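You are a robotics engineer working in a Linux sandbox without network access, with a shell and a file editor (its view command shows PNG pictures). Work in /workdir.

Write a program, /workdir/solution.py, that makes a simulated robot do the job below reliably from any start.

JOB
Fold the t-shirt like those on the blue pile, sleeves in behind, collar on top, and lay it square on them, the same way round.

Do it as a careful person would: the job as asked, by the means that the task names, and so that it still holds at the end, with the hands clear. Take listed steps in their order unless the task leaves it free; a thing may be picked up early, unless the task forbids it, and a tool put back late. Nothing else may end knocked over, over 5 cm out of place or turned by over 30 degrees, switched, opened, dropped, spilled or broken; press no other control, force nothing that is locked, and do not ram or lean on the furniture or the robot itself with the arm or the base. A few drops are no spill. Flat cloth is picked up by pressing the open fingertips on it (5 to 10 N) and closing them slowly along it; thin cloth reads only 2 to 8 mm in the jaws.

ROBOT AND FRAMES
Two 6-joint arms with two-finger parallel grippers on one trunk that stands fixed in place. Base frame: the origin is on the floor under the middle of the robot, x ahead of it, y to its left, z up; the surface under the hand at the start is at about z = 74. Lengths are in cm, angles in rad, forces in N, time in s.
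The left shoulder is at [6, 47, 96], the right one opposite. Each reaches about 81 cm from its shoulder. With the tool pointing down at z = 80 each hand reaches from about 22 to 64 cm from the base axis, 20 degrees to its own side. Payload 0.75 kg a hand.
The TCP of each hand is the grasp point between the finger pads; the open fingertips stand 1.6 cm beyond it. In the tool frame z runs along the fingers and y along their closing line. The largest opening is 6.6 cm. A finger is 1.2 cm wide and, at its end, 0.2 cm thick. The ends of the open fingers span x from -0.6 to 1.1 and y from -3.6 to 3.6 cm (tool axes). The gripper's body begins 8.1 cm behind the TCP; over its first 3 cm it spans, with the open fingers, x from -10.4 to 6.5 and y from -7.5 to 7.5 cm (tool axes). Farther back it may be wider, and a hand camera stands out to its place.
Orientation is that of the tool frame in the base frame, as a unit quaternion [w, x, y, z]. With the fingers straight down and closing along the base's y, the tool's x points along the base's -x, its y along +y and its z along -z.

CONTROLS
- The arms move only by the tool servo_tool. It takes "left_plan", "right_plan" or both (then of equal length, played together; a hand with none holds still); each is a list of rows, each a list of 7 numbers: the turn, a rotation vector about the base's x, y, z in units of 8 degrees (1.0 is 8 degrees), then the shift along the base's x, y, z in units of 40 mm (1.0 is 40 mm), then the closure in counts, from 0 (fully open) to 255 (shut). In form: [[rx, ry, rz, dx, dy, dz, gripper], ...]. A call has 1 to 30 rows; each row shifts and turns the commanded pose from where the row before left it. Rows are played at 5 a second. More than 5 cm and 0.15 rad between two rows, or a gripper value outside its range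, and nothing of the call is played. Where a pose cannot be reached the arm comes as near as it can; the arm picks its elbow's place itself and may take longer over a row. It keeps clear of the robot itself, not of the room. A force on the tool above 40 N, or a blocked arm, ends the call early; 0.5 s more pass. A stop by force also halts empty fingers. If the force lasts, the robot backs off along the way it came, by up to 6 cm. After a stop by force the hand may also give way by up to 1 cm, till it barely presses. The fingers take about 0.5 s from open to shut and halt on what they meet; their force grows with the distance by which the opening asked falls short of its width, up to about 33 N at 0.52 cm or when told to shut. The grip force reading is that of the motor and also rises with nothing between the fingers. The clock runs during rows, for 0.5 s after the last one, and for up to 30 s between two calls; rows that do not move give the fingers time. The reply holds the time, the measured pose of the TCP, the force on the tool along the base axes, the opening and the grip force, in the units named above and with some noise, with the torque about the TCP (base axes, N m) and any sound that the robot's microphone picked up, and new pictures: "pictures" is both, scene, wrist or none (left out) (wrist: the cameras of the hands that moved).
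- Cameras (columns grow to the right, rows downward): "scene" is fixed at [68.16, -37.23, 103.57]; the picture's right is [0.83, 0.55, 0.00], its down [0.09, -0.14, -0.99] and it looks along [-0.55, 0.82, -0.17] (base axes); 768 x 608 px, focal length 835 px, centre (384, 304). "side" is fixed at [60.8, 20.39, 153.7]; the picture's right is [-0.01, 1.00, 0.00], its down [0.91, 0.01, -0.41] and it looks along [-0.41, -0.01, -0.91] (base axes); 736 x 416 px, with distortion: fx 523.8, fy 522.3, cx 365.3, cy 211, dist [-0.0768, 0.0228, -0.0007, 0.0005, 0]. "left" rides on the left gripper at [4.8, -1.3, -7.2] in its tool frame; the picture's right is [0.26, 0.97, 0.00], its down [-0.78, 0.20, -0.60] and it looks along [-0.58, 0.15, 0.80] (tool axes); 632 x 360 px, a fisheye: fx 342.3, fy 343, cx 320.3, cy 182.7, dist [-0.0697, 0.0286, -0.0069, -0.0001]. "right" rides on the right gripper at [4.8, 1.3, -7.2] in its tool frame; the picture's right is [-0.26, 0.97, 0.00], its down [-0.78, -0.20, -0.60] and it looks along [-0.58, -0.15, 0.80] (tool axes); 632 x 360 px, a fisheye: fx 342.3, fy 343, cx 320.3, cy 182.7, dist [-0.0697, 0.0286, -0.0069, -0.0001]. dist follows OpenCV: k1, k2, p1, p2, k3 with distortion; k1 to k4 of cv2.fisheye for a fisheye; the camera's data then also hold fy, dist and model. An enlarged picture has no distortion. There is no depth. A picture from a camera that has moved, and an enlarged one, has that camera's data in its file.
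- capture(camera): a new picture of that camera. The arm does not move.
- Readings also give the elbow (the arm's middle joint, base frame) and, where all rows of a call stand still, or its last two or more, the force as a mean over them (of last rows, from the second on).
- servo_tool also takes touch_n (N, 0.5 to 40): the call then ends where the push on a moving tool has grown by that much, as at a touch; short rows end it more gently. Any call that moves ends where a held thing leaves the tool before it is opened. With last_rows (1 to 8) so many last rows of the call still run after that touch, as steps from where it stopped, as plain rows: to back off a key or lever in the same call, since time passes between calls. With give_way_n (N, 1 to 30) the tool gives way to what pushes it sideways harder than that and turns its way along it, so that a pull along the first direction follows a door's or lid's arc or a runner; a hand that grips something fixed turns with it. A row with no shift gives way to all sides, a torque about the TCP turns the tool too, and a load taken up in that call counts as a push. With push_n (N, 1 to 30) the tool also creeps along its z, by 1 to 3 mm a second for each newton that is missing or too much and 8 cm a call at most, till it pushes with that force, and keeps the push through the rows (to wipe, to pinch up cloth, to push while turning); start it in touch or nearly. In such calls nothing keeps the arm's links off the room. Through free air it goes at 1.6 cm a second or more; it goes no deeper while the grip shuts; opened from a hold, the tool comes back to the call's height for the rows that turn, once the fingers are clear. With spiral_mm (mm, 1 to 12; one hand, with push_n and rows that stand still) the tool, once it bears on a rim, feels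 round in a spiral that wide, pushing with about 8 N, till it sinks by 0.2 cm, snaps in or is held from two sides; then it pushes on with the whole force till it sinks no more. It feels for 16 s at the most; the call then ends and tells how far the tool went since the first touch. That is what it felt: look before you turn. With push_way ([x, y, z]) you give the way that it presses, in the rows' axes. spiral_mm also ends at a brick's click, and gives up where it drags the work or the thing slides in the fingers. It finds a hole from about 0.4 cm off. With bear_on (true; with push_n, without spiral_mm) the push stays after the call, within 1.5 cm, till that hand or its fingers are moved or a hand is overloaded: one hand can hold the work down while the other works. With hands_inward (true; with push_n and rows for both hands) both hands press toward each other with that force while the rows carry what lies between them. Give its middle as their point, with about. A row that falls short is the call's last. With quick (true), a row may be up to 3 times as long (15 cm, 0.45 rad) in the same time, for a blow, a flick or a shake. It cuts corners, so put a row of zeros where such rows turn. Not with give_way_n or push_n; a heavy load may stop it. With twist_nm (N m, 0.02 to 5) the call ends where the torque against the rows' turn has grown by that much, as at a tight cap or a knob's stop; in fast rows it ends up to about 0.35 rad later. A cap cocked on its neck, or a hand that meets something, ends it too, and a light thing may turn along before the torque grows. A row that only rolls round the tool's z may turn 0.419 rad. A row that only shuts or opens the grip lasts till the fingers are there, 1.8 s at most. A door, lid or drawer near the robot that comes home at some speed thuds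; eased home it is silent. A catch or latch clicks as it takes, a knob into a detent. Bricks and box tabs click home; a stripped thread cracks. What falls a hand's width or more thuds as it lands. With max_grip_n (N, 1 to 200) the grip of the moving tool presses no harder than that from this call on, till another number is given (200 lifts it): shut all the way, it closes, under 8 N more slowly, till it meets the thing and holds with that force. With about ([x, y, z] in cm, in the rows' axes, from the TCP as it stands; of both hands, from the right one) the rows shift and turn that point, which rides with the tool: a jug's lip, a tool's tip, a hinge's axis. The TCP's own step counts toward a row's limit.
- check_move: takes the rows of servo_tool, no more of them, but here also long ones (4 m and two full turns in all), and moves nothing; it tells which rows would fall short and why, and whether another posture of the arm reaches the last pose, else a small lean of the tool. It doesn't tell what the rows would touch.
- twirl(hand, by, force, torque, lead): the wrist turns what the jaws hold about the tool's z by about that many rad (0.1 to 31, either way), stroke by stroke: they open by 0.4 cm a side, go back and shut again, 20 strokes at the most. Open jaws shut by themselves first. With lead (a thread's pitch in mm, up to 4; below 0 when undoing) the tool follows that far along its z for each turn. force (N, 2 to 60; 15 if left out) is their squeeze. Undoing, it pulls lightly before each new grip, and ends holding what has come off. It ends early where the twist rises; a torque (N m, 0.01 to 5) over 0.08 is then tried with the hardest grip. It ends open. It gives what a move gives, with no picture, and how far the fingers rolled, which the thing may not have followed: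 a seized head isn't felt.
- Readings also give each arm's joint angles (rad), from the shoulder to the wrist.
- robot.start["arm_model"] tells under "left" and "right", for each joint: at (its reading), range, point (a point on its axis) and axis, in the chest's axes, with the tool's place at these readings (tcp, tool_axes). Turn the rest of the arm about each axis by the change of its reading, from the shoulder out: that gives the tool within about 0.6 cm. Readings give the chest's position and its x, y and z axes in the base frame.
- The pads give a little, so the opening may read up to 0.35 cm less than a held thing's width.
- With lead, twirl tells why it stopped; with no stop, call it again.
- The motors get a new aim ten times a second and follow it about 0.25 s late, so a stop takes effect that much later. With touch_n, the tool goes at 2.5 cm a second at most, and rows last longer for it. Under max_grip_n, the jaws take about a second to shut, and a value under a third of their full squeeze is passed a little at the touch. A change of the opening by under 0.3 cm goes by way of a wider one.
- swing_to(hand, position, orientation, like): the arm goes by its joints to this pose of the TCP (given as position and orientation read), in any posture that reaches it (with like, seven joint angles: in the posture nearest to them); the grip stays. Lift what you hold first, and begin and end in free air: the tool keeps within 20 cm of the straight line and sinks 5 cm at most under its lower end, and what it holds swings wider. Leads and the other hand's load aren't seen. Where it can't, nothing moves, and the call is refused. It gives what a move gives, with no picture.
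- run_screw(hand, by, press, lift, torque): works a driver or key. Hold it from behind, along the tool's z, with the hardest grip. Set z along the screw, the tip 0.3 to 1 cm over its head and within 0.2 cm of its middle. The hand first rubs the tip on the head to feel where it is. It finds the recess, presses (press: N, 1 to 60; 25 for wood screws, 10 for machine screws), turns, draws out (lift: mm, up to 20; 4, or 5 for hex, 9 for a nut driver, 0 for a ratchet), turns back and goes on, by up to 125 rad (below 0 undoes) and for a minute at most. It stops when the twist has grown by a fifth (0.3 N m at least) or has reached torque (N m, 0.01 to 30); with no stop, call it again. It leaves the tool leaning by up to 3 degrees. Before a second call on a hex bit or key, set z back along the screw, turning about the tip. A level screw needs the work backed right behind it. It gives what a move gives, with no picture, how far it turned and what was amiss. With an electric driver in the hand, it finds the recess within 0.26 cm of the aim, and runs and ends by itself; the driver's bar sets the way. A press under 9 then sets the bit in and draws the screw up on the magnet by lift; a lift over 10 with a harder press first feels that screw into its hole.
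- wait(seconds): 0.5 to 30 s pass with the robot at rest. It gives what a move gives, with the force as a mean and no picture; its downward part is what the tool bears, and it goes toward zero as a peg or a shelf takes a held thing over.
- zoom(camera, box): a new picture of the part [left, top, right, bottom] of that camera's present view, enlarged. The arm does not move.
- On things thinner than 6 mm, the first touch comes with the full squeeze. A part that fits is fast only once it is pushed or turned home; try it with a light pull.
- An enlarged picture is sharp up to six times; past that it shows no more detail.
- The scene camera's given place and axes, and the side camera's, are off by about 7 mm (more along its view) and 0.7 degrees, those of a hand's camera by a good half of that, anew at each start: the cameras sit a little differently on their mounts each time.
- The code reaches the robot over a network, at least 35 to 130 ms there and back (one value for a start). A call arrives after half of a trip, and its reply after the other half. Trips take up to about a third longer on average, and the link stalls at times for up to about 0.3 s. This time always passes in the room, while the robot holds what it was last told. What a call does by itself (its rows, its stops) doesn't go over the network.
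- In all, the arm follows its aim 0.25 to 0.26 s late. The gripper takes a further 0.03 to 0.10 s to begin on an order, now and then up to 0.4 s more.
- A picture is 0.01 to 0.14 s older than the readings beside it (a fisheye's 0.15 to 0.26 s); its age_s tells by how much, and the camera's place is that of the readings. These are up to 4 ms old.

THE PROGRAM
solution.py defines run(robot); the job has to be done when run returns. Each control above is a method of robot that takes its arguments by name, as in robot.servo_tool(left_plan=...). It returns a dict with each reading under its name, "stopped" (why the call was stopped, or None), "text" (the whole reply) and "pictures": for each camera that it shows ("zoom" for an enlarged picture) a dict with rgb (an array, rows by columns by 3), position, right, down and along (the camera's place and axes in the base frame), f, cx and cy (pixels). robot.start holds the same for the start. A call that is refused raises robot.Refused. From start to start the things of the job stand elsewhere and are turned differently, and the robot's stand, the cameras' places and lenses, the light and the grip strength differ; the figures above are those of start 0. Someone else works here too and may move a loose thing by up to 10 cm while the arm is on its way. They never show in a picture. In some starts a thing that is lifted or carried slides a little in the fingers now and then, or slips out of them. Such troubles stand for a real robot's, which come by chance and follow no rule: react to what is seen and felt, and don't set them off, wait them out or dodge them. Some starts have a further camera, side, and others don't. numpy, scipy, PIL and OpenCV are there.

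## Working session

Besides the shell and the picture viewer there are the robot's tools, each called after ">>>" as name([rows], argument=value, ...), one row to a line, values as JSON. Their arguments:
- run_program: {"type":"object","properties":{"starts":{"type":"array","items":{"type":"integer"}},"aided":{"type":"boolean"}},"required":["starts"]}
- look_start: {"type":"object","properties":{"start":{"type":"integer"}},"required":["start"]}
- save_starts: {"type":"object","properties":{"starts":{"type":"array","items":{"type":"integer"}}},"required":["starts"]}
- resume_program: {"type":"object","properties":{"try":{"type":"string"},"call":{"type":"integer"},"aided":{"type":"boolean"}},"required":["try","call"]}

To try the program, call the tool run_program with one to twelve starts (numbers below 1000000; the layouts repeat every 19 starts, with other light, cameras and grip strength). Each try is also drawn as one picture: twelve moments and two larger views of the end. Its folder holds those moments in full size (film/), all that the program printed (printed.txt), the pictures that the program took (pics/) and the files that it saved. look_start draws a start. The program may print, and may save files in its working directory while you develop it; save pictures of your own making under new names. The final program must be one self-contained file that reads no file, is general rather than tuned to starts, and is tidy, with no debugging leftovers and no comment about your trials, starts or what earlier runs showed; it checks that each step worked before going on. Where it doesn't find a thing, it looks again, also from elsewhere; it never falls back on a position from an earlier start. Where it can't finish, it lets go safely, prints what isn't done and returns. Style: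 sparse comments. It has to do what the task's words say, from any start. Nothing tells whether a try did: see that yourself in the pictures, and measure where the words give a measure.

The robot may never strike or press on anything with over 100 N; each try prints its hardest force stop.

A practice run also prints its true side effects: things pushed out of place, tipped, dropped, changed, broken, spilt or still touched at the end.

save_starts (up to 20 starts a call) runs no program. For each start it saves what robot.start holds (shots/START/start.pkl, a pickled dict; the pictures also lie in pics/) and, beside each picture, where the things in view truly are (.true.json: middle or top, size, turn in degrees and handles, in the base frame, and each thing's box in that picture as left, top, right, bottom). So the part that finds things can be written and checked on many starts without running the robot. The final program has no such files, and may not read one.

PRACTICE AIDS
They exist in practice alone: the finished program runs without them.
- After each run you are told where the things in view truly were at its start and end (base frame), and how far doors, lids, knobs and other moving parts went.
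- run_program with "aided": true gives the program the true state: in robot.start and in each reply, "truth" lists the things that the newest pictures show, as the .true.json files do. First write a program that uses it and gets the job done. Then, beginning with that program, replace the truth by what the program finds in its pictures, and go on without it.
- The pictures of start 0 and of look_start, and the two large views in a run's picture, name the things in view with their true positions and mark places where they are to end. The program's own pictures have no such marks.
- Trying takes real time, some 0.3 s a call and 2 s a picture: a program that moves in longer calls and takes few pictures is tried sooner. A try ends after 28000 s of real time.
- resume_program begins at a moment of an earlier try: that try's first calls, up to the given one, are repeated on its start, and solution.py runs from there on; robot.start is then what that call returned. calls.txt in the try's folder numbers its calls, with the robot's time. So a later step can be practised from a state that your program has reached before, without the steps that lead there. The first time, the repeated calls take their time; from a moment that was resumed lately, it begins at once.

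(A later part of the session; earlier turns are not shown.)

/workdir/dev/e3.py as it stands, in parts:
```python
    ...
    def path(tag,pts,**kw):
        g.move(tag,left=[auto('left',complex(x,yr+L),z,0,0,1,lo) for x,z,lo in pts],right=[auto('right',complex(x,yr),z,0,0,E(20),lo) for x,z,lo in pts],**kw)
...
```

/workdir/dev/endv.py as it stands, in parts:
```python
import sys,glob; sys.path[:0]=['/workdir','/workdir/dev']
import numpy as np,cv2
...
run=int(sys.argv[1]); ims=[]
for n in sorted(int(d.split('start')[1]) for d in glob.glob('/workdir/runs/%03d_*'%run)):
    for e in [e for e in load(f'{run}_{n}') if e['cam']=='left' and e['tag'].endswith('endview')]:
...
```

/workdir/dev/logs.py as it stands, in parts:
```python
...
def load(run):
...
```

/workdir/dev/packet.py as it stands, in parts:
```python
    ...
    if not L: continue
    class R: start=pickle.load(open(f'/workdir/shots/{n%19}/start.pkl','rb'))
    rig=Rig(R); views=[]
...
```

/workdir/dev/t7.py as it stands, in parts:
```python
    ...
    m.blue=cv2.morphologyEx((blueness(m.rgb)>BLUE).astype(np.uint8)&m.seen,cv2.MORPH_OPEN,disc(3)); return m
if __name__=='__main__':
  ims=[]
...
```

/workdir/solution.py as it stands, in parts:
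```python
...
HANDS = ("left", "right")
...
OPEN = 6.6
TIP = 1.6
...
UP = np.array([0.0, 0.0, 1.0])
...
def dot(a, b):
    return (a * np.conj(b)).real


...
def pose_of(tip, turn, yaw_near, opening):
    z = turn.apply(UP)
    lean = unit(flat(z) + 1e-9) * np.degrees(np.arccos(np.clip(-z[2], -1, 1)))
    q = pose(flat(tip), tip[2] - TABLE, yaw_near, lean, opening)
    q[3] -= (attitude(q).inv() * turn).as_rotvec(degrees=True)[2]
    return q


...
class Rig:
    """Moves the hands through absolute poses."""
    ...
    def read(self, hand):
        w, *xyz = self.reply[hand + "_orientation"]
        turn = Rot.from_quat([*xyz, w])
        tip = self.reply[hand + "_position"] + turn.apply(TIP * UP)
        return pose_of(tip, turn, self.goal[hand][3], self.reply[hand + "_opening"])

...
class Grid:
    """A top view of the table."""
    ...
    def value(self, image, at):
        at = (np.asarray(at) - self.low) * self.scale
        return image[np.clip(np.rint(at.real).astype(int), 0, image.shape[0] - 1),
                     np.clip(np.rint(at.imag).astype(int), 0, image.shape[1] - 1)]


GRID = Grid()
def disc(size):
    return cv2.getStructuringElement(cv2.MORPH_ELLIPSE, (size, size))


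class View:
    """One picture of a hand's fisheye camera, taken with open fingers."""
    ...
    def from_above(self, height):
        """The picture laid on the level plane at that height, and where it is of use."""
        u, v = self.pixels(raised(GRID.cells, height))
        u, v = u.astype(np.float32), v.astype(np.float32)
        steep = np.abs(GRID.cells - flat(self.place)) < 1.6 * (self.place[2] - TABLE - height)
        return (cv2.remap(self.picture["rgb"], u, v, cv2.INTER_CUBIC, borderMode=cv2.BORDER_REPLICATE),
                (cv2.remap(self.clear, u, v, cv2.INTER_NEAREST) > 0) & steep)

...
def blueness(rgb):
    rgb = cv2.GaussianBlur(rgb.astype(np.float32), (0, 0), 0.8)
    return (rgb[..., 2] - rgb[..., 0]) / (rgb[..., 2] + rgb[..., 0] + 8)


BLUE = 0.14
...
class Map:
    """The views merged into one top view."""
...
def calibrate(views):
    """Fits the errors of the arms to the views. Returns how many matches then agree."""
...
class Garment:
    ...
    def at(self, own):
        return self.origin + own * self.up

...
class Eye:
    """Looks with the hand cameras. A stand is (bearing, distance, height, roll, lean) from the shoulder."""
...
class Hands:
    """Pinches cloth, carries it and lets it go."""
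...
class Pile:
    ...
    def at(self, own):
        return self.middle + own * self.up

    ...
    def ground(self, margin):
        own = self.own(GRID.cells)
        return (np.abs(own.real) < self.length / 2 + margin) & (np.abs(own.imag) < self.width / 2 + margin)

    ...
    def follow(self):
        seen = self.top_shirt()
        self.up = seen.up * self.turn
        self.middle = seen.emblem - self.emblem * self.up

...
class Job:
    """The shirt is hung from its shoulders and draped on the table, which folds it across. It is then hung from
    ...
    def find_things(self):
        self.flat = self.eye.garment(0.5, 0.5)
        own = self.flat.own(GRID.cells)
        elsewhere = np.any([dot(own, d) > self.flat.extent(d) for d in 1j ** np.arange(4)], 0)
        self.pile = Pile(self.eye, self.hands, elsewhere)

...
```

>>> run_program(starts=[209,210,211,212,213,214,215,216,217,218])

```text
start 209: the program ran to its end; ended at 252 s after 181 calls; force stops 0; side effects: none; picture: runs/026_start209/film.png
truly, at the start (base frame, cm): blue work t-shirt middle [47.1, 19.2, 74.7], its own corners (two of the hem, then the upper outer ends) [[48.1, 29.9, 76.7], [31.4, 47.8, 74.2], [40.4, 10.3, 77.1], [58.8, -0.5, 76.2]], the middle of its top edge [42.9, -10.5, 74.2], 67% lying open
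truly, at the end (base frame, cm): blue work t-shirt middle [41.1, -42.0, 79.0], its own corners (two of the hem, then the upper outer ends) [[56.2, -38.4, 78.1], [48.4, -45.7, 78.6], [43.6, -38.2, 78.0], [48.0, -45.7, 79.2]], the middle of its top edge [59.9, -45.7, 78.1], 31% lying open
truly, parts that move: mailer left inner wall turns from 90 (shut) to 0 (open) degrees: -0 at the start, -0 to -0 on the way, -0 at the end; mailer left wall top turns from 90 (shut) to 0 (open) degrees: -0 at the start, -0 to -0 on the way, -0 at the end; mailer left outer wall turns from 90 (shut) to 0 (open) degrees: -0 at the start, -0 to -0 on the way, -0 at the end; mailer left front ear turns from 90 (shut) to 0 (open) degrees: -0 at the start, -0 to -0 on the way, -0 at the end; mailer front wall turns from 90 (shut) to 0 (open) degrees: 0 at the start, 0 to 0 on the way, 0 at the end

start 210: the program ran to its end; ended at 240 s after 177 calls; force stops 0; side effects: none; picture: runs/026_start210/film.png
truly, at the start (base frame, cm): blue work t-shirt middle [51.6, 13.3, 74.7], its own corners (two of the hem, then the upper outer ends) [[51.1, 23.9, 76.7], [31.9, 39.3, 74.2], [46.3, 3.5, 77.1], [66.1, -4.6, 76.2]], the middle of its top edge [51.7, -16.8, 74.2], 67% lying open
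truly, at the end (base frame, cm): blue work t-shirt middle [49.8, -41.8, 78.9], its own corners (two of the hem, then the upper outer ends) [[61.9, -38.5, 78.4], [59.3, -46.4, 78.4], [55.0, -38.7, 78.0], [56.1, -45.0, 78.6]], the middle of its top edge [70.0, -44.1, 78.1], 32% lying open; folded blue t-shirt middle [51.9, -41.3, 76.9], turned -99.0 degrees; folded blue t-shirt middle [52.8, -41.9, 74.9], turned -101.0 degrees
truly, parts that move: mailer left inner wall turns from 90 (shut) to 0 (open) degrees: -0 at the start, -0 to -0 on the way, -0 at the end; mailer left wall top turns from 90 (shut) to 0 (open) degrees: -0 at the start, -0 to -0 on the way, -0 at the end; mailer left outer wall turns from 90 (shut) to 0 (open) degrees: -0 at the start, -0 to -0 on the way, -0 at the end; mailer left front ear turns from 90 (shut) to 0 (open) degrees: -0 at the start, -0 to -0 on the way, -0 at the end; mailer left lid wing turns from 90 (shut) to 0 (open) degrees: 0 at the start, 0 to 0 on the way, 0 at the end

start 211: the program ran to its end; ended at 262 s after 173 calls; force stops 0; side effects: none; picture: runs/026_start211/film.png
truly, at the start (base frame, cm): blue work t-shirt middle [47.2, 14.1, 74.7], its own corners (two of the hem, then the upper outer ends) [[46.3, 24.8, 76.7], [26.6, 39.4, 74.2], [42.3, 4.2, 77.1], [62.4, -3.1, 76.2]], the middle of its top edge [48.6, -15.9, 74.2], 67% lying open; folded blue t-shirt middle [50.6, -40.5, 76.9], turned -81.0 degrees; folded blue t-shirt middle [51.0, -40.3, 74.9], turned -83.0 degrees
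truly, at the end (base frame, cm): blue work t-shirt middle [48.2, -42.5, 79.0], its own corners (two of the hem, then the upper outer ends) [[60.0, -31.4, 78.1], [57.5, -40.3, 79.6], [48.9, -38.2, 78.0], [56.6, -41.2, 79.8]], the middle of its top edge [66.8, -38.4, 78.1], 31% lying open
truly, parts that move: mailer left inner wall turns from 90 (shut) to 0 (open) degrees: -0 at the start, -0 to -0 on the way, -0 at the end

start 212: the program ran to its end; ended at 230 s after 175 calls; force stops 0; side effects: none; picture: runs/026_start212/film.png
truly, at the start (base frame, cm): blue work t-shirt middle [51.9, 12.0, 74.7], its own corners (two of the hem, then the upper outer ends) [[50.5, 22.6, 76.7], [30.2, 36.4, 74.2], [47.4, 1.9, 77.1], [67.8, -4.5, 76.2]], the middle of its top edge [54.6, -17.9, 74.2], 67% lying open
truly, at the end (base frame, cm): blue work t-shirt middle [40.3, -46.0, 79.1], its own corners (two of the hem, then the upper outer ends) [[54.7, -41.2, 78.1], [51.8, -48.7, 78.1], [43.5, -45.2, 78.0], [37.4, -39.9, 78.4]], the middle of its top edge [58.5, -48.1, 78.1], 29% lying open; folded blue t-shirt middle [41.8, -45.9, 76.9], turned -97.0 degrees
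truly, parts that move: mailer left inner wall turns from 90 (shut) to 0 (open) degrees: -0 at the start, -0 to -0 on the way, -0 at the end; mailer left wall top turns from 90 (shut) to 0 (open) degrees: -0 at the start, -0 to -0 on the way, -0 at the end; mailer left outer wall turns from 90 (shut) to 0 (open) degrees: -0 at the start, -0 to -0 on the way, -0 at the end; mailer left front ear turns from 90 (shut) to 0 (open) degrees: -0 at the start, -0 to -0 on the way, -0 at the end

start 213: the program ran to its end; ended at 266 s after 182 calls; force stops 0; side effects: none; picture: runs/026_start213/film.png
truly, at the start (base frame, cm): blue work t-shirt middle [41.7, 17.2, 74.7], its own corners (two of the hem, then the upper outer ends) [[41.6, 27.9, 76.7], [23.0, 43.9, 74.2], [36.1, 7.6, 77.1], [55.6, -1.1, 76.2]], the middle of its top edge [40.9, -12.9, 74.2], 67% lying open
truly, at the end (base frame, cm): blue work t-shirt middle [44.2, -43.8, 79.1], its own corners (two of the hem, then the upper outer ends) [[53.7, -39.3, 78.6], [55.2, -45.3, 79.6], [50.5, -40.6, 78.0], [48.9, -46.4, 79.9]], the middle of its top edge [63.9, -40.9, 78.1], 31% lying open; folded blue t-shirt middle [46.0, -42.4, 76.9], turned -86.0 degrees
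truly, parts that move: mailer left inner wall turns from 90 (shut) to 0 (open) degrees: -0 at the start, -0 to -0 on the way, -0 at the end; mailer left wall top turns from 90 (shut) to 0 (open) degrees: -0 at the start, -0 to -0 on the way, -0 at the end; mailer left outer wall turns from 90 (shut) to 0 (open) degrees: -0 at the start, -0 to -0 on the way, -0 at the end; mailer left back ear turns from 90 (shut) to 0 (open) degrees: 0 at the start, 0 to 0 on the way, 0 at the end; mailer left front ear turns from 90 (shut) to 0 (open) degrees: -0 at the start, -0 to -0 on the way, -0 at the end

start 214: the program ran to its end; ended at 239 s after 176 calls; force stops 0; side effects: none; picture: runs/026_start214/film.png
truly, at the start (base frame, cm): blue work t-shirt middle [47.8, 11.4, 74.7], its own corners (two of the hem, then the upper outer ends) [[49.0, 22.1, 76.7], [32.5, 40.2, 74.2], [41.1, 2.6, 77.1], [59.4, -8.4, 76.2]], the middle of its top edge [43.3, -18.3, 74.2], 67% lying open
truly, at the end (base frame, cm): blue work t-shirt middle [42.9, -42.7, 79.0], its own corners (two of the hem, then the upper outer ends) [[59.7, -34.9, 78.1], [52.9, -41.9, 78.5], [44.0, -40.4, 78.0], [50.2, -43.8, 79.7]], the middle of its top edge [60.7, -46.7, 78.1], 30% lying open; folded blue t-shirt middle [44.2, -43.1, 76.9], turned -99.0 degrees
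truly, parts that move: mailer left inner wall turns from 90 (shut) to 0 (open) degrees: -0 at the start, -0 to -0 on the way, -0 at the end; mailer left lid wing turns from 90 (shut) to 0 (open) degrees: 0 at the start, 0 to 0 on the way, 0 at the end

start 215: the program ran to its end; ended at 239 s after 176 calls; force stops 0; side effects: none; picture: runs/026_start215/film.png
truly, at the start (base frame, cm): blue work t-shirt middle [50.5, 10.0, 74.7], its own corners (two of the hem, then the upper outer ends) [[50.5, 20.7, 76.7], [32.2, 37.0, 74.2], [44.7, 0.5, 77.1], [64.0, -8.6, 76.2]], the middle of its top edge [49.1, -20.0, 74.2], 67% lying open
truly, at the end (base frame, cm): blue work t-shirt middle [49.9, -45.7, 79.0], its own corners (two of the hem, then the upper outer ends) [[62.5, -42.2, 78.9], [61.3, -49.9, 78.7], [52.6, -42.6, 78.0], [57.2, -47.8, 78.5]], the middle of its top edge [69.1, -46.2, 78.1], 30% lying open; folded blue t-shirt middle [53.4, -45.0, 76.9], turned -93.0 degrees
truly, parts that move: mailer left inner wall turns from 90 (shut) to 0 (open) degrees: -0 at the start, -0 to -0 on the way, -0 at the end; mailer left wall top turns from 90 (shut) to 0 (open) degrees: -0 at the start, -0 to -0 on the way, -0 at the end; mailer left outer wall turns from 90 (shut) to 0 (open) degrees: -0 at the start, -0 to -0 on the way, -0 at the end; mailer left back ear turns from 90 (shut) to 0 (open) degrees: 0 at the start, 0 to 0 on the way, 0 at the end; mailer left lid wing turns from 90 (shut) to 0 (open) degrees: 0 at the start, 0 to 0 on the way, 0 at the end; mailer left front ear turns from 90 (shut) to 0 (open) degrees: -0 at the start, -0 to -0 on the way, -0 at the end

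start 216: the program ran to its end; ended at 236 s after 174 calls; force stops 0; side effects: none; picture: runs/026_start216/film.png
truly, at the start (base frame, cm): blue work t-shirt middle [46.6, 12.0, 74.7], its own corners (two of the hem, then the upper outer ends) [[48.1, 22.6, 76.7], [32.3, 41.4, 74.2], [39.5, 3.5, 77.1], [57.4, -8.2, 76.2]], the middle of its top edge [41.0, -17.5, 74.2], 67% lying open
truly, at the end (base frame, cm): blue work t-shirt middle [46.8, -47.0, 79.1], its own corners (two of the hem, then the upper outer ends) [[61.1, -40.8, 78.1], [57.0, -46.7, 78.4], [50.5, -42.3, 78.3], [51.0, -48.9, 80.1]], the middle of its top edge [65.8, -49.9, 78.1], 31% lying open; folded blue t-shirt middle [47.7, -46.0, 76.9], turned -98.0 degrees
truly, parts that move: mailer left inner wall turns from 90 (shut) to 0 (open) degrees: -0 at the start, -0 to -0 on the way, -0 at the end; mailer left wall top turns from 90 (shut) to 0 (open) degrees: -0 at the start, -0 to -0 on the way, -0 at the end; mailer left outer wall turns from 90 (shut) to 0 (open) degrees: -0 at the start, -0 to -0 on the way, -0 at the end; mailer left front ear turns from 90 (shut) to 0 (open) degrees: -0 at the start, -0 to -0 on the way, -0 at the end; mailer left back ear turns from 90 (shut) to 0 (open) degrees: 0 at the start, 0 to 0 on the way, 0 at the end

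start 217: the program ran to its end; ended at 298 s after 222 calls; force stops 0; side effects: none; picture: runs/026_start217/film.png
truly, at the start (base frame, cm): blue work t-shirt middle [49.6, 12.6, 74.7], its own corners (two of the hem, then the upper outer ends) [[48.9, 23.3, 76.7], [29.5, 38.3, 74.2], [44.5, 2.8, 77.1], [64.4, -4.9, 76.2]], the middle of its top edge [50.3, -17.4, 74.2], 67% lying open
truly, at the end (base frame, cm): blue work t-shirt middle [38.9, -44.7, 79.1], its own corners (two of the hem, then the upper outer ends) [[53.6, -42.5, 78.3], [43.9, -47.6, 79.9], [41.3, -39.8, 78.0], [47.7, -48.4, 79.0]], the middle of its top edge [56.6, -50.2, 78.1], 30% lying open; folded blue t-shirt middle [42.8, -45.1, 76.9], turned -101.0 degrees
truly, parts that move: mailer left inner wall turns from 90 (shut) to 0 (open) degrees: -0 at the start, -0 to -0 on the way, -0 at the end; mailer left wall top turns from 90 (shut) to 0 (open) degrees: -0 at the start, -0 to -0 on the way, -0 at the end; mailer left outer wall turns from 90 (shut) to 0 (open) degrees: -0 at the start, -0 to -0 on the way, -0 at the end; mailer left front ear turns from 90 (shut) to 0 (open) degrees: -0 at the start, -0 to -0 on the way, -0 at the end

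start 218: the program ran to its end; ended at 282 s after 197 calls; force stops 1, the hardest at 40 N; side effects: none; picture: runs/026_start218/film.png
truly, at the start (base frame, cm): blue work t-shirt middle [47.0, 15.9, 74.7], its own corners (two of the hem, then the upper outer ends) [[48.0, 26.6, 76.7], [31.4, 44.6, 74.2], [40.3, 7.1, 77.1], [58.6, -3.9, 76.2]], the middle of its top edge [42.7, -13.8, 74.2], 68% lying open
truly, at the end (base frame, cm): blue work t-shirt middle [44.6, -45.8, 79.0], its own corners (two of the hem, then the upper outer ends) [[55.9, -35.0, 78.1], [54.3, -42.8, 79.2], [46.1, -42.2, 78.0], [51.6, -45.5, 79.3]], the middle of its top edge [62.7, -41.4, 78.1], 31% lying open; folded blue t-shirt middle [46.5, -45.0, 76.9], turned -73.0 degrees
truly, parts that move: mailer left inner wall turns from 90 (shut) to 0 (open) degrees: -0 at the start, -0 to -0 on the way, -0 at the end; mailer left wall top turns from 90 (shut) to 0 (open) degrees: -0 at the start, -0 to -0 on the way, -0 at the end; mailer left outer wall turns from 90 (shut) to 0 (open) degrees: -0 at the start, -0 to -0 on the way, -0 at the end; mailer left front ear turns from 90 (shut) to 0 (open) degrees: -0 at the start, -0 to -0 on the way, -0 at the end; mailer left lid wing turns from 90 (shut) to 0 (open) degrees: 0 at the start, 0 to 0 on the way, 0 at the end; mailer lid turns from 90 (shut) to 0 (open) degrees: -0 at the start, -0 to -0 on the way, -0 at the end; mailer tuck flap turns from 90 (shut) to 0 (open) degrees: -0 at the start, -0 to -0 on the way, -0 at the end
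```

```bash
cd /workdir; for d in runs/026_*; do echo "$d: $(cat $d/printed.txt | head -3)"; done; ls runs/026_start209/pics | grep png | tr '\n' ' '; ls runs/026_start209/film; cat runs/026_start209/pics/002_left.json; head -12 runs/026_start209/calls.txt | cut -c1-300; cat dev/final.py
```

```text
runs/026_start209: 
runs/026_start210: 
runs/026_start211: 
runs/026_start212: 
runs/026_start213: 
runs/026_start214: 
runs/026_start215: 
runs/026_start216: 
runs/026_start217: 
runs/026_start218: 
000_left.png 000_right.png 000_scene.png 000_side.png 002_left.png 003_right.png 005_left.png 006_right.png 009_left.png 010_right.png 012_left.png 013_right.png 016_left.png 017_right.png 019_left.png 020_right.png 022_left.png 023_right.png 026_left.png 027_right.png 030_right.png 032_right.png 043_left.png 045_left.png 048_left.png 060_left.png 062_left.png 064_left.png 083_left.png 084_right.png 086_left.png 087_right.png 090_left.png 091_right.png 093_left.png 094_right.png 110_right.png 112_right.png 128_right.png 130_right.png 132_right.png 134_left.png 135_right.png 138_left.png 139_right.png 141_left.png 142_right.png 144_left.png 145_right.png 167_left.png 168_right.png 170_left.png 171_right.png 173_left.png 174_right.png 176_left.png 177_right.png 193_right.png 195_right.png 208_right.png 210_right.png 00_0s.png
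01_18s.png
02_31s.png
03_52s.png
04_69s.png
05_95s.png
06_108s.png
07_132s.png
08_157s.png
09_190s.png
10_215s.png
11_252s.png
{"position": [34.67, 23.06, 112.68], "right": [0.3904, 0.9206, 0.0085], "down": [0.7483, -0.3227, 0.5796], "along": [0.5363, -0.22, -0.8149], "f": 342.3, "cx": 320.3, "cy": 182.7, "fy": 343.0, "dist": [-0.0697, 0.0286, -0.0069, -0.0001], "model": "fisheye", "age_s": 0.191}1 1.6 s servo_tool
2 1.6 s capture
3 1.7 s capture
4 3.5 s servo_tool
5 3.6 s capture
6 3.7 s capture
7 5.7 s servo_tool
8 5.8 s capture
9 5.8 s capture
10 9.2 s servo_tool
11 9.3 s capture
12 9.4 s capture
import sys,glob,re,ast,numpy as np
def parse(l): return {k:ast.literal_eval(v) for k,v in re.findall(r'(\w+)=(\S+)',l)}
def c(p): return complex(p[0],p[1])
def f(z): return '(%.1f,%.1f)'%(z.real,z.imag)
for run in sys.argv[1:]:
  for d in sorted(glob.glob('runs/%03d_*'%int(run)),key=lambda d:int(d.split('start')[1].split('_')[0])):
    L=open(d+'/out.txt').read().split('\n'); S={}; first={}; laid=None; flag=0
    for l in L:
        if re.match(r'    (T|P0|P1) ',l): k=l.split()[0]; S[k]=parse(l); first.setdefault(k,S[k])
        if 'fold_sides.rise' in l: flag=1
        if flag==1 and l.startswith('MAP'): laid=dict(S); flag=2
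    if not laid: continue
    for name,s in(('laid',laid),(' end',S)):
        P=s['P1']; up=np.exp(1j*np.radians(P['yaw']+90)); o=lambda p:(c(p)-c(P['centre']))/up; T=s['T']
        cs=sorted(map(o,T['corners']),key=lambda z:np.angle(z)%6.283)
        print(d.split('start')[1].rjust(4),name,*map(f,cs),'neck',f(o(T['neck'])),'z%.1f'%(T['neck'][2]-77.9),'top %.1f'%(T['top_z']-77.9),'own',*[f(o(p)) for p in T['own_corners']],
          *(['P%d %.1f/%d'%(i,abs(c(s['P%d'%i]['centre'])-c(first['P%d'%i]['centre'])),s['P%d'%i]['yaw']-first['P%d'%i]['yaw']) for i in(0,1)] if name==' end' else []))
```

View /workdir/runs/026_start215/film.png

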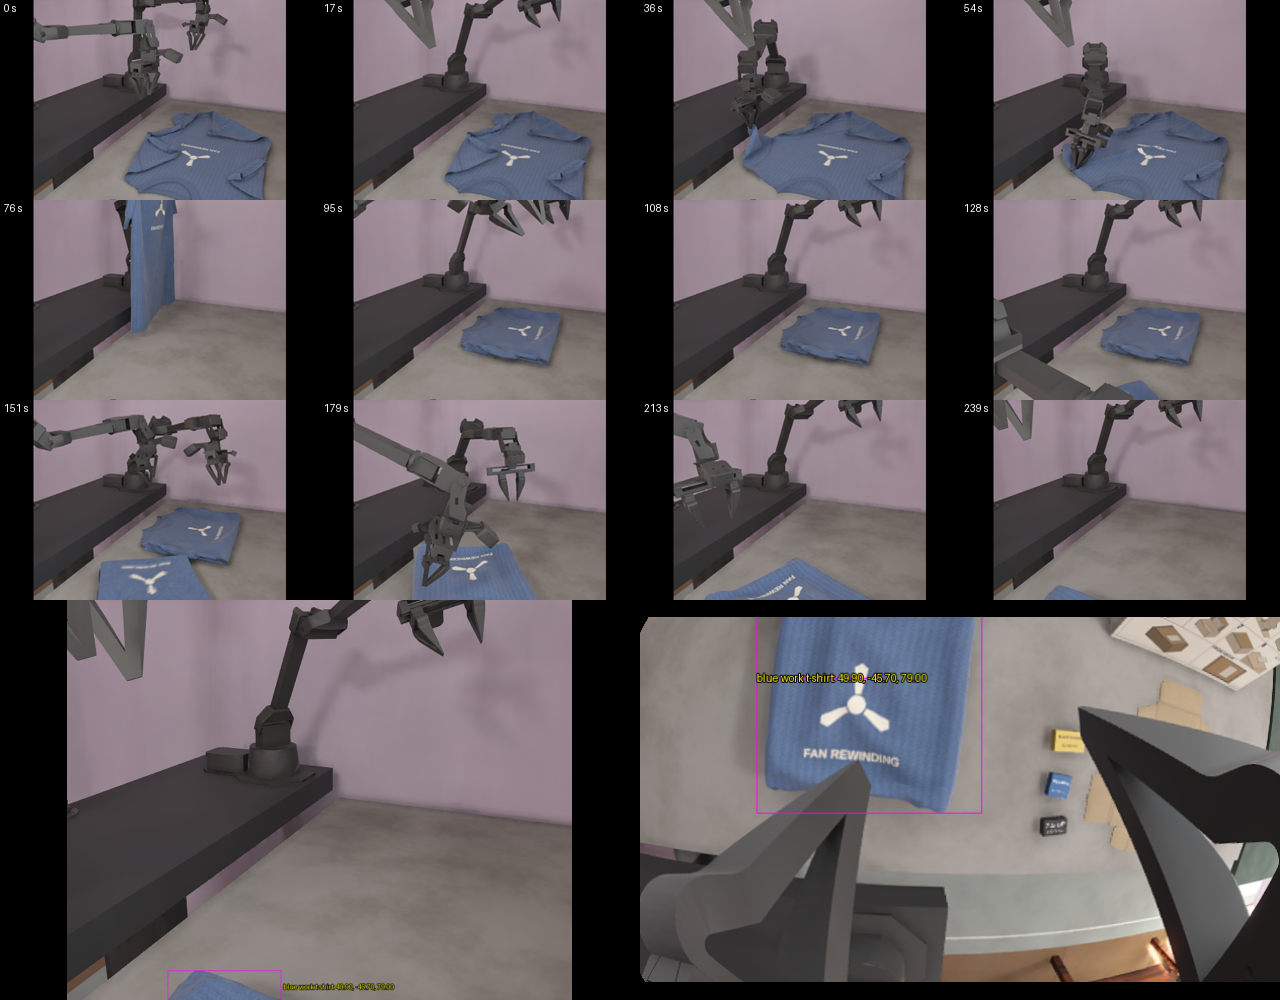

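```bash
cd /workdir && cat > dev/off.py <<'EOF'
# offline measure of a try from its saved pictures: pile outline before, packet outline after
import sys,pickle,glob,json,os; sys.path[:0]=['/workdir','/workdir/dev']
import numpy as np
from solution import *
from PIL import Image
def tool_of(pic,st,h):
    p0=st['pictures'][h]; w,*xyz=st[h+'_orientation']; R0=Rot.from_quat([*xyz,w])
    C0=Rot.from_matrix(np.array([p0[k] for k in('right','down','along')]).T); C=Rot.from_matrix(np.array([pic[k] for k in('right','down','along')]).T)
    D=C*C0.inv(); tip0=st[h+'_position']+R0.apply(TIP*UP)
    return pose_of(pic['position']+D.apply(tip0-p0['position']),D*R0,0,OPEN)
def one(d):
    n=int(d.split('start')[1].split('_')[0])
    class R: start=pickle.load(open(f'/workdir/shots/{n%19}/start.pkl','rb'))
    rig=Rig(R); P=[]
    for f in sorted(glob.glob(d+'/pics/*.json')):
        k,h=os.path.basename(f)[:-5].split('_',1)
        if h not in HANDS or k=='000': continue
        pic={a:(np.array(b) if isinstance(b,list) else b) for a,b in json.load(open(f)).items()}
        pic['rgb']=np.array(Image.open(f[:-4]+'png').convert('RGB')); P.append((int(k),h,pic,tool_of(pic,R.start,h)))
    pairs=[(a,b) for a,b in zip(P,P[1:]) if a[1]=='left' and b[1]=='right' and b[0]==a[0]+1]
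    def views(ps): return [View(e[2],e[1],rig.arm,{'left':a[3],'right':b[3]}) for a,b in ps for e in (a,b)]
    calibrate(views(pairs[:8]))
    eye=Eye(rig); before=views(pairs[-8:-4]); after=views(pairs[-4:])
    eye.views=views(pairs[4:8]); job=Job.__new__(Job); job.eye=eye; job.hands=Hands(rig); job.find_things(); pile=job.pile
    pile.middle,pile.up=Job.DOCK,Job.DOCK_UP; eye.views=before; pile.follow()
    c,up=pile.middle,pile.up
    k=9; g=Grid(-25-21j,25+21j,k); at=(c+g.cells*up-GRID.low)*GRID.scale
    px=lambda z:(int((21-z.imag)*k),int((25-z.real)*k)); ims=[]
    for vs,z in((before,3.9),(after,4.8)):
        m=Map(vs,z); im=cv2.remap(m.rgb.astype(np.float32),np.float32(at.imag),np.float32(at.real),cv2.INTER_CUBIC)
        im=np.ascontiguousarray(np.clip(im*1.3,0,255).astype(np.uint8)[::-1,::-1,::-1]); cv2.rectangle(im,px(18.6+14.3j),px(-18.6-14.3j),(0,255,255),1)
        cv2.putText(im,str(n),(4,14),0,.5,(0,0,255),1); ims.append(im)
    def hull(vs,z):
        ok=np.ones(GRID.cells.shape,bool); anyv=~ok
        for v in vs:
            rgb,seen=v.from_above(z); b=blueness(rgb)>BLUE
            own=(GRID.cells-c)/up; core=(abs(own.real)<16)&(abs(own.imag)<11)
            ok&=b|~seen|core; anyv|=seen
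        ok=cv2.morphologyEx((ok&anyv&pile.ground(8)).astype(np.uint8),cv2.MORPH_OPEN,disc(3))
        lab,_=ndimage.label(ok); own=(GRID.cells[lab==GRID.value(lab,c)]-c)/up
        return [np.quantile(dot(own,t),0.998) for t in(1,-1,1j,-1j)]
    return dict(n=n,c=c,up=up,ims=ims,pile=hull(before,3.6),packet=hull(after,4.6))
if __name__=='__main__':
    from multiprocessing import Pool
    ds=sorted(glob.glob('/workdir/runs/%03d_*'%int(sys.argv[1])),key=lambda d:int(d.split('start')[1]))
    def safe(d):
        try: return one(d)
        except Exception as e: print(d,'ERR',repr(e))
    with Pool(2) as p: rs=[r for r in p.map(safe,ds) if r]
    pickle.dump(rs,open('/tmp/off%s.pkl'%sys.argv[1],'wb'))
    for r in rs: print(r['n'],'pile collar/fold/left/right',np.round(r['pile'],1),'packet',np.round(r['packet'],1),'beyond',np.round(np.subtract(r['packet'],r['pile']),1))
    for i,name in enumerate(('before','packet')):
        ims=[r['ims'][i] for r in rs]
        while len(ims)%4: ims.append(ims[0]*0)
        cv2.imwrite(f'/tmp/{name}.png',np.vstack([np.hstack(ims[i:i+4]) for i in range(0,len(ims),4)]))
EOF
time python dev/off.py 26; python dev/off.py 22 >/tmp/o22.txt; cat /tmp/o22.txt; python dev/final.py 22 | grep laid | sed 's/ own.*//'; python dev/off.py 26 >/dev/null
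```

```text
209 pile collar/fold/left/right [16.4 17.4 14.2 13.2] packet [16.7 20.1 15.4 14.7] beyond [0.2 2.7 1.2 1.5]
210 pile collar/fold/left/right [16.6 17.4 14.  13.3] packet [18.5 18.5 15.1 15.4] beyond [1.9 1.1 1.1 2.1]
211 pile collar/fold/left/right [16.6 15.9 11.3 13.4] packet [17.  18.6 13.  14.9] beyond [0.4 2.7 1.7 1.5]
212 pile collar/fold/left/right [16.3 17.5 14.3 12.9] packet [17.1 17.9 14.5 13.7] beyond [0.8 0.4 0.2 0.8]
213 pile collar/fold/left/right [16.5 26.3 21.9 13.3] packet [18.5 18.1 15.4 14.3] beyond [ 1.9 -8.2 -6.5  1. ]
214 pile collar/fold/left/right [16.4 17.2 13.1 13.2] packet [17.4 17.6 15.4 14.2] beyond [1.  0.3 2.3 0.9]
215 pile collar/fold/left/right [16.5 17.2 13.9 12.9] packet [16.5 19.1 14.3 13.9] beyond [-0.   1.9  0.4  1. ]
216 pile collar/fold/left/right [16.2 17.6 14.1 12.8] packet [18.4 17.5 14.4 14.5] beyond [ 2.2 -0.1  0.2  1.7]
217 pile collar/fold/left/right [16.5 17.5 13.9 12.7] packet [16.3 19.7 14.9 14.3] beyond [-0.2  2.2  1.1  1.6]
218 pile collar/fold/left/right [15.9 17.7 13.3 13.3] packet [16.5 18.7 14.3 14.7] beyond [0.5 1.1 1.  1.3]
/workdir/runs/022_start171 ERR Trouble('no shirt is to be seen')
/workdir/runs/022_start172 ERR Trouble('no shirt is to be seen')
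/workdir/runs/022_start179 ERR Trouble('no shirt is to be seen')
/workdir/runs/022_start181 ERR Trouble('no shirt is to be seen')
/workdir/runs/022_start184 ERR Trouble('no shirt is to be seen')
/workdir/runs/022_start186 ERR Trouble('no shirt is to be seen')
176 pile collar/fold/left/right [16.5 16.6 10.9 13.4] packet [17.6 18.8 14.1 13.6] beyond [1.1 2.2 3.2 0.1]
177 pile collar/fold/left/right [17.4 18.2 14.  13.2] packet [16.  18.9 15.5 14. ] beyond [-1.4  0.7  1.4  0.7]
 171 laid (14.8,14.4) (-19.2,13.3) (-18.7,-14.9) (16.3,-13.6) neck (16.9,0.2) z0.2 top 3.5
 172 laid (15.7,14.4) (-16.9,14.6) (-18.3,-13.7) (16.8,-12.5) neck (17.6,-0.1) z0.2 top 4.1
 174 laid (14.7,13.9) (-17.7,14.5) (-20.0,-14.8) (15.5,-13.1) neck (16.2,0.5) z0.2 top 4.1
 175 laid (15.3,14.6) (-17.0,13.3) (-17.2,-15.4) (17.3,-13.2) neck (17.7,0.2) z0.2 top 3.5
 177 laid (13.2,15.0) (-18.4,13.4) (-18.7,-14.0) (14.3,-13.4) neck (15.0,0.8) z0.2 top 3.2
 179 laid (13.6,15.5) (-18.4,13.8) (-19.2,-13.8) (16.1,-12.3) neck (16.0,-0.3) z0.2 top 3.8
 181 laid (14.9,16.1) (-17.3,13.9) (-17.7,-14.8) (15.8,-13.2) neck (17.3,0.4) z0.2 top 3.4
 184 laid (13.4,14.6) (-16.5,15.4) (-20.2,-14.0) (15.2,-13.3) neck (15.2,-1.6) z0.2 top 3.6
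 186 laid (14.7,15.3) (-17.5,13.0) (-18.6,-14.0) (17.3,-13.4) neck (17.4,0.2) z0.2 top 3.8
 187 laid (14.2,15.5) (-18.6,13.5) (-18.9,-14.6) (15.9,-13.3) neck (16.5,0.0) z0.2 top 3.9
 189 laid (15.3,14.3) (-17.4,15.0) (-18.6,-15.3) (15.1,-14.6) neck (16.6,-0.1) z0.2 top 4.1
real	0m41.368s
user	1m2.509s
sys	0m6.850s
```

View /tmp/packet.png

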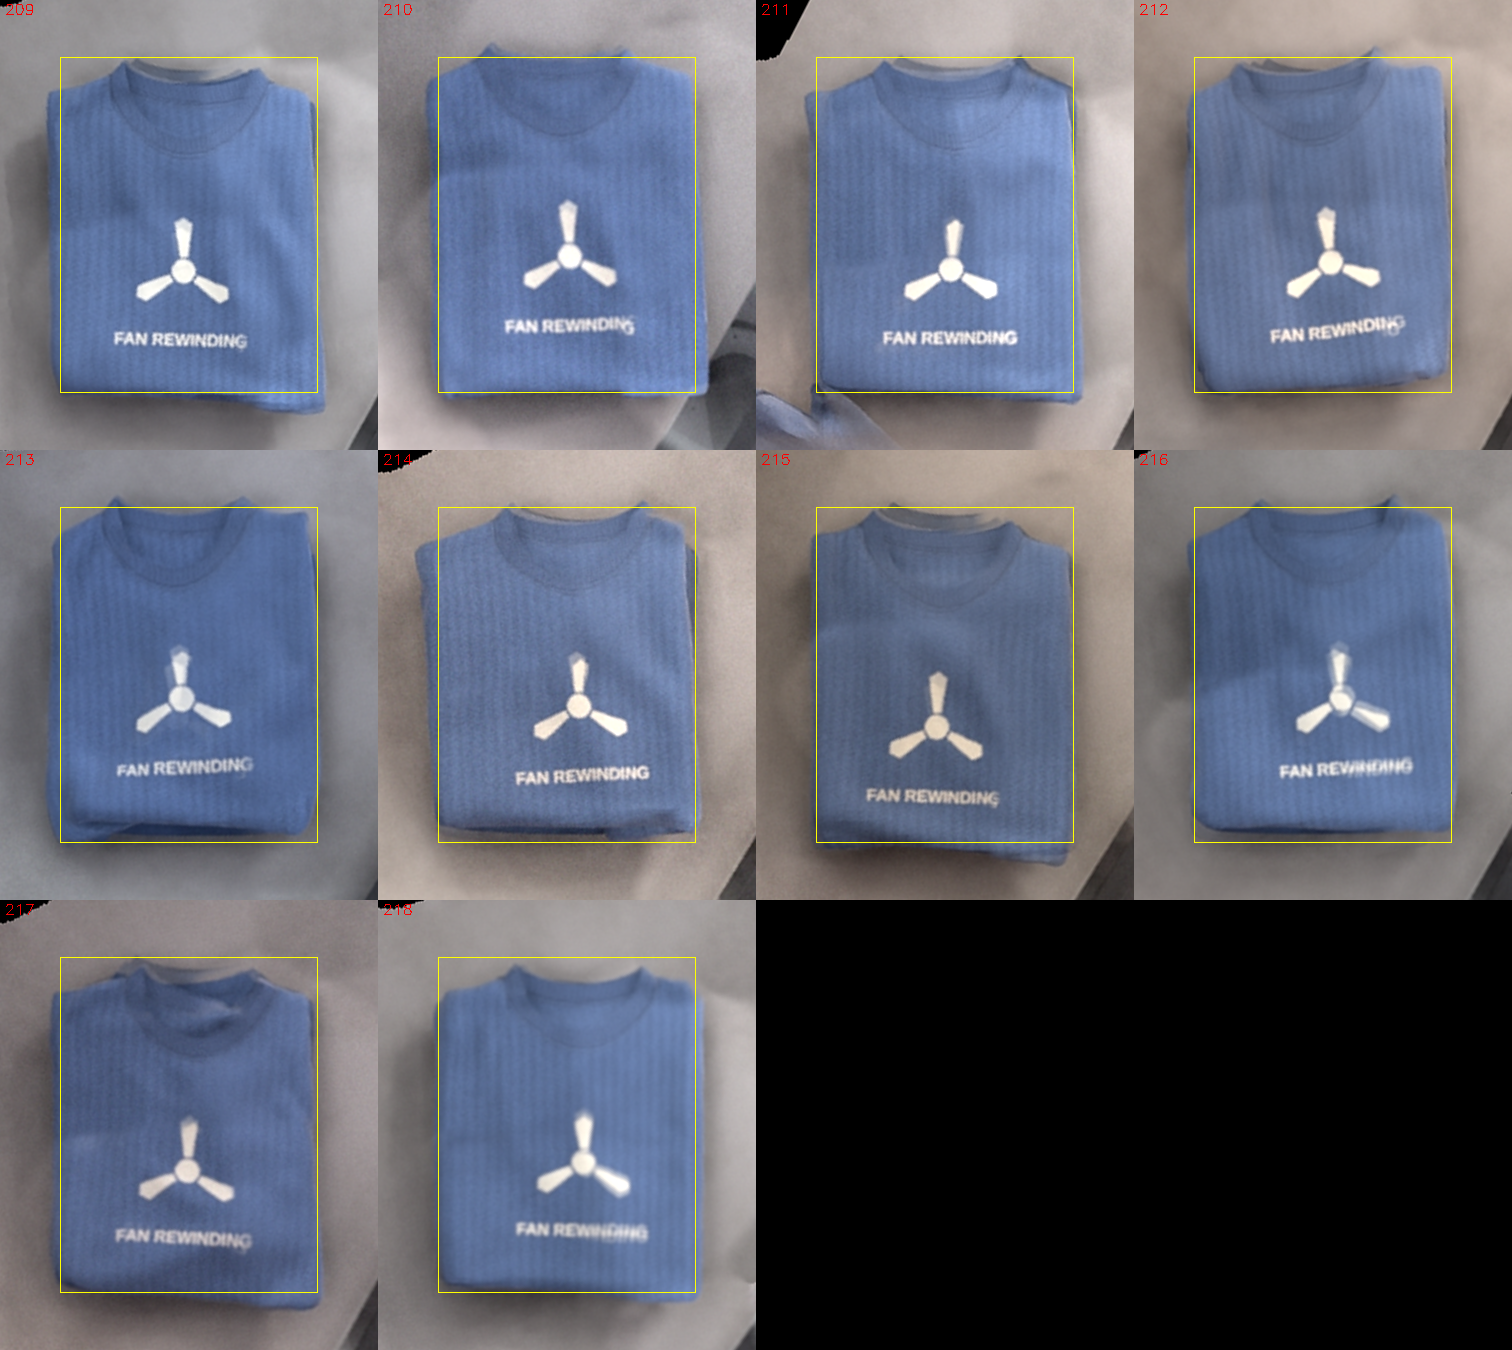

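```bash
cd /workdir && for n in 211 213; do ls runs/026_start$n/pics | grep png | sed 's/.png//' | tr '\n' ' '; echo; done; ls runs/022_start171/pics | grep png | sed 's/.png//' | tr '\n' ' '; cat dev/rec.py | head -70
```

```text
000_left 000_right 000_scene 000_side 002_left 003_right 005_left 006_right 009_left 010_right 012_left 013_right 016_left 017_right 019_left 020_right 022_left 023_right 026_left 027_right 030_left 032_left 044_left 047_left 056_right 059_right 061_right 081_left 082_right 084_left 085_right 088_left 089_right 091_left 092_right 109_right 123_right 125_right 128_left 129_right 131_left 132_right 134_left 135_right 137_left 138_right 160_left 161_right 163_left 164_right 166_left 167_right 169_left 171_right 185_right 202_right 204_right 
000_left 000_right 000_scene 000_side 002_left 003_right 005_left 006_right 009_left 010_right 012_left 013_right 016_left 017_right 019_left 020_right 022_left 023_right 026_left 027_right 030_right 032_right 042_left 045_left 047_left 059_left 062_left 064_left 083_left 084_right 086_left 087_right 090_left 091_right 093_left 094_right 110_right 112_right 129_right 131_right 134_left 135_right 137_left 138_right 140_left 141_right 143_left 144_right 166_left 167_right 169_left 170_right 172_left 173_right 175_left 176_right 192_right 194_right 211_right 213_right 
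000_left 000_right 000_scene 000_side 002_left 003_right 005_left 006_right 009_left 010_right 012_left 013_right 016_left 017_right 019_left 020_right 022_left 023_right 026_left 027_right 030_right 032_right 037_right 039_right 042_right 044_right 046_left 049_left 051_left 056_left 058_left 065_left 067_left 069_left 074_left 076_left 079_left 081_scene 082_side 086_scene 087_side 090_scene 091_side 093_left 094_right 095_scene 096_side 098_left 099_right 103_left 104_right 106_left 107_right 109_left 110_right 113_left 114_right 127_right 130_right 133_right 145_right 149_right 151_right 153_left 154_right 156_left 157_right 159_left 160_right 163_left 164_right 169_left 170_right 172_left 173_right 175_left 176_right 178_scene 179_side 181_scene 182_side 184_scene 185_side 187_left 188_right 189_scene 190_side 192_left 193_right 201_left 202_right 204_left 205_right 207_left 208_right 210_left 211_right 224_right 227_right 229_right 244_right 248_right 250_right 

import pickle, time, sys, traceback
NECKS=np.array([42.9-10.5j,51.8-16.8j,48.6-15.9j,54.6-17.9j,40.9-12.8j,43.3-18.3j,49.1-20j,41-17.5j,50.3-17.4j,42.7-13.8j,43.9-19.3j,42.2-16.3j,41.3-16j,46.6-16.3j,45-15.7j,50.6-16.9j,48.5-16.4j,41.5-15j,48.5-14j])
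np.set_printoptions(precision=1,suppress=True,linewidth=200)
def say(*a):
    with open('out.txt','a') as f: print(*a,file=f)
def where():
    n=[f.name for f in traceback.extract_stack()]; n=n[n.index('fold')+1:] if 'fold' in n else n[n.index('put_pile_back'):] if 'put_pile_back' in n else n[-8:]
    return '.'.join(k for k in n if k not in('move','go','servo_tool','capture','where','nudge','keep','visit','<listcomp>','garment2','squared2','halved2','shoot','fold_sides2','take2','read'))
class Rec:
    def __init__(s,r):
        s.r=r; s.start=s.last=r.start; s.Refused=r.Refused; s.n=0; s.t0=time.time(); s.seen={}; s.truth(r.start); s.k=0
    def truth(s,o):
        for t in o.get('truth') or []:
            if 'shirt' not in t['name']: continue
            key='T' if 'work' in t['name'] else 'P%d'%(t['centre'][2]>76); v={k:x for k,x in t.items() if k not in('name','box','size','foot_top_z')}
            if s.seen.get(key)!=v and s.seen.get(key+'n')!=s.last['clock']: say('   ',key,' '.join(f'{k}={x}' for k,x in v.items()).replace(', ',','))
            s.seen[key]=v; s.seen[key+'n']=s.last['clock']
    def keep(s,o,tag):
        s.truth(o)
        for c,p in (o.get('pictures') or {}).items():
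            p=dict(p); p['jpg']=cv2.imencode('.jpg',p.pop('rgb')[:,:,::-1],[1,95])[1]
            with open('log.pkl','ab') as f: pickle.dump(dict(tag=tag,n=s.n,cam=c,pic=p,truth=o.get('truth'),goal={h:q.copy() for h,q in s.rig.goal.items()},errors={h:a.errors for h,a in s.rig.arm.items()},read={k:v for k,v in s.last.items() if k not in('pictures','text')}),f)
    def capture(s,camera):
        o=s.r.capture(camera=camera); s.n+=1; s.keep(o,where()); return o
    def servo_tool(s,**kw):
        o=s.last=s.r.servo_tool(**kw); s.n+=1; return o
    def __getattr__(s,k): return getattr(s.r,k)
_move=Rig.move
def move(self,paths,**kw):
    s=self.robot; s.rig=self; ok=_move(self,paths,**kw); o=self.reply; tag=where(); quiet=('find' in tag or 'learn' in tag or 'glance' in tag)
    for h in paths:
        q=self.read(h); g=self.goal[h]
        if not quiet or not ok: say(f"{s.n} {tag} t={o['clock']:.0f}/{time.time()-s.t0:.0f} {h[0]} p={q[:3]-[0,0,74]} yaw={q[3]:.0f} ln={np.hypot(*q[4:6]):.0f} err={q[:3]-g[:3]} F={np.round(self.force(h))} op={q[6]}")
    if not ok: say('   STOP',o['stopped'],[l for l in o['text'].split('\n') if 'reach' in l or 'short' in l])
    if not quiet and V.get('pics',1):
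        cams=[h for h in paths if self.read(h)[2]<82 and 'approach' not in tag and 'glide' not in tag]
        if 'carry' in tag or tag.endswith('take_shoulders'): cams+=['scene','side']
        for c in cams:
            try: s.capture(c)
            except s.Refused: pass
    return ok
Rig.move=move
_g=Eye.garment; _sq=Garment.squared
def garment2(self,*a,**k):
    s=self.rig.robot
    if getattr(s,'views',None) is not self.views:
        s.views=self.views; s.k+=1; m=Map(self.views,5.9 if a[1]>5 else a[1] if len(self.views)<4 else 1.0)
        cv2.imwrite('map%d.jpg'%s.k,np.clip(m.rgb[::-1,::-1,::-1]*1.3,0,255).astype(np.uint8),[1,93]); say('MAP',s.k,where())
        if s.k==1: say('errors',*[a.errors[:6] for a in self.rig.arm.values()])
    g=_g(self,*a,**k); say('   seen',where(),np.round(g.emblem,1),'ang %.1f'%angle(g.up),'score %.2f'%getattr(g,'score',0)); return g
def squared2(self,*a):
    _sq(self,*a); say('   box',where(),np.round(self.origin,1),'ang %.1f  %.1f x %.1f'%(angle(self.up),self.length,self.width),'emblem',np.round(self.own(self.emblem),1)); return self
_hv=Garment.halved
def halved2(self):
    a=angle(-self.up); _hv(self); say('   HALF below %.1f skew %.1f'%(self.below,self.skew),'print %.1f axis %.1f'%(a,angle(-self.up)),'collar',np.round([self.collar(1j),self.collar(-1j)],1),'emblem',np.round(self.own(self.emblem),1),'hems',np.round([self.own(flat(p)) for p in REC[0].seen.get('T',{}).get('own_corners',[])[:2]],1)); return self
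Garment.halved=halved2
_ft=Garment.flap_tip
def flap2(self,side):
    t=_ft(self,side); say('   tip',t and np.round(t,1),'extent %.1f %.1f'%(self.extent(1),self.extent(-1))); return t
Garment.flap_tip=flap2
_sh=Job.take
def take2(self,shirt,hand):
    if hand=='left' and V.pop('fail',0): raise Trouble('forced')
    s=self.SIDE[hand]; say('   SHOULDER',hand,np.round([shirt.collar(s)]+[shirt.shoulder(s,u) for u in(9.5,11.8,13.5)],1)); return _sh(self,shirt,hand)
Job.take=take2
REC=[]
Eye.garment=garment2; Garment.squared=squared2
_ti=Trouble.__init__
```

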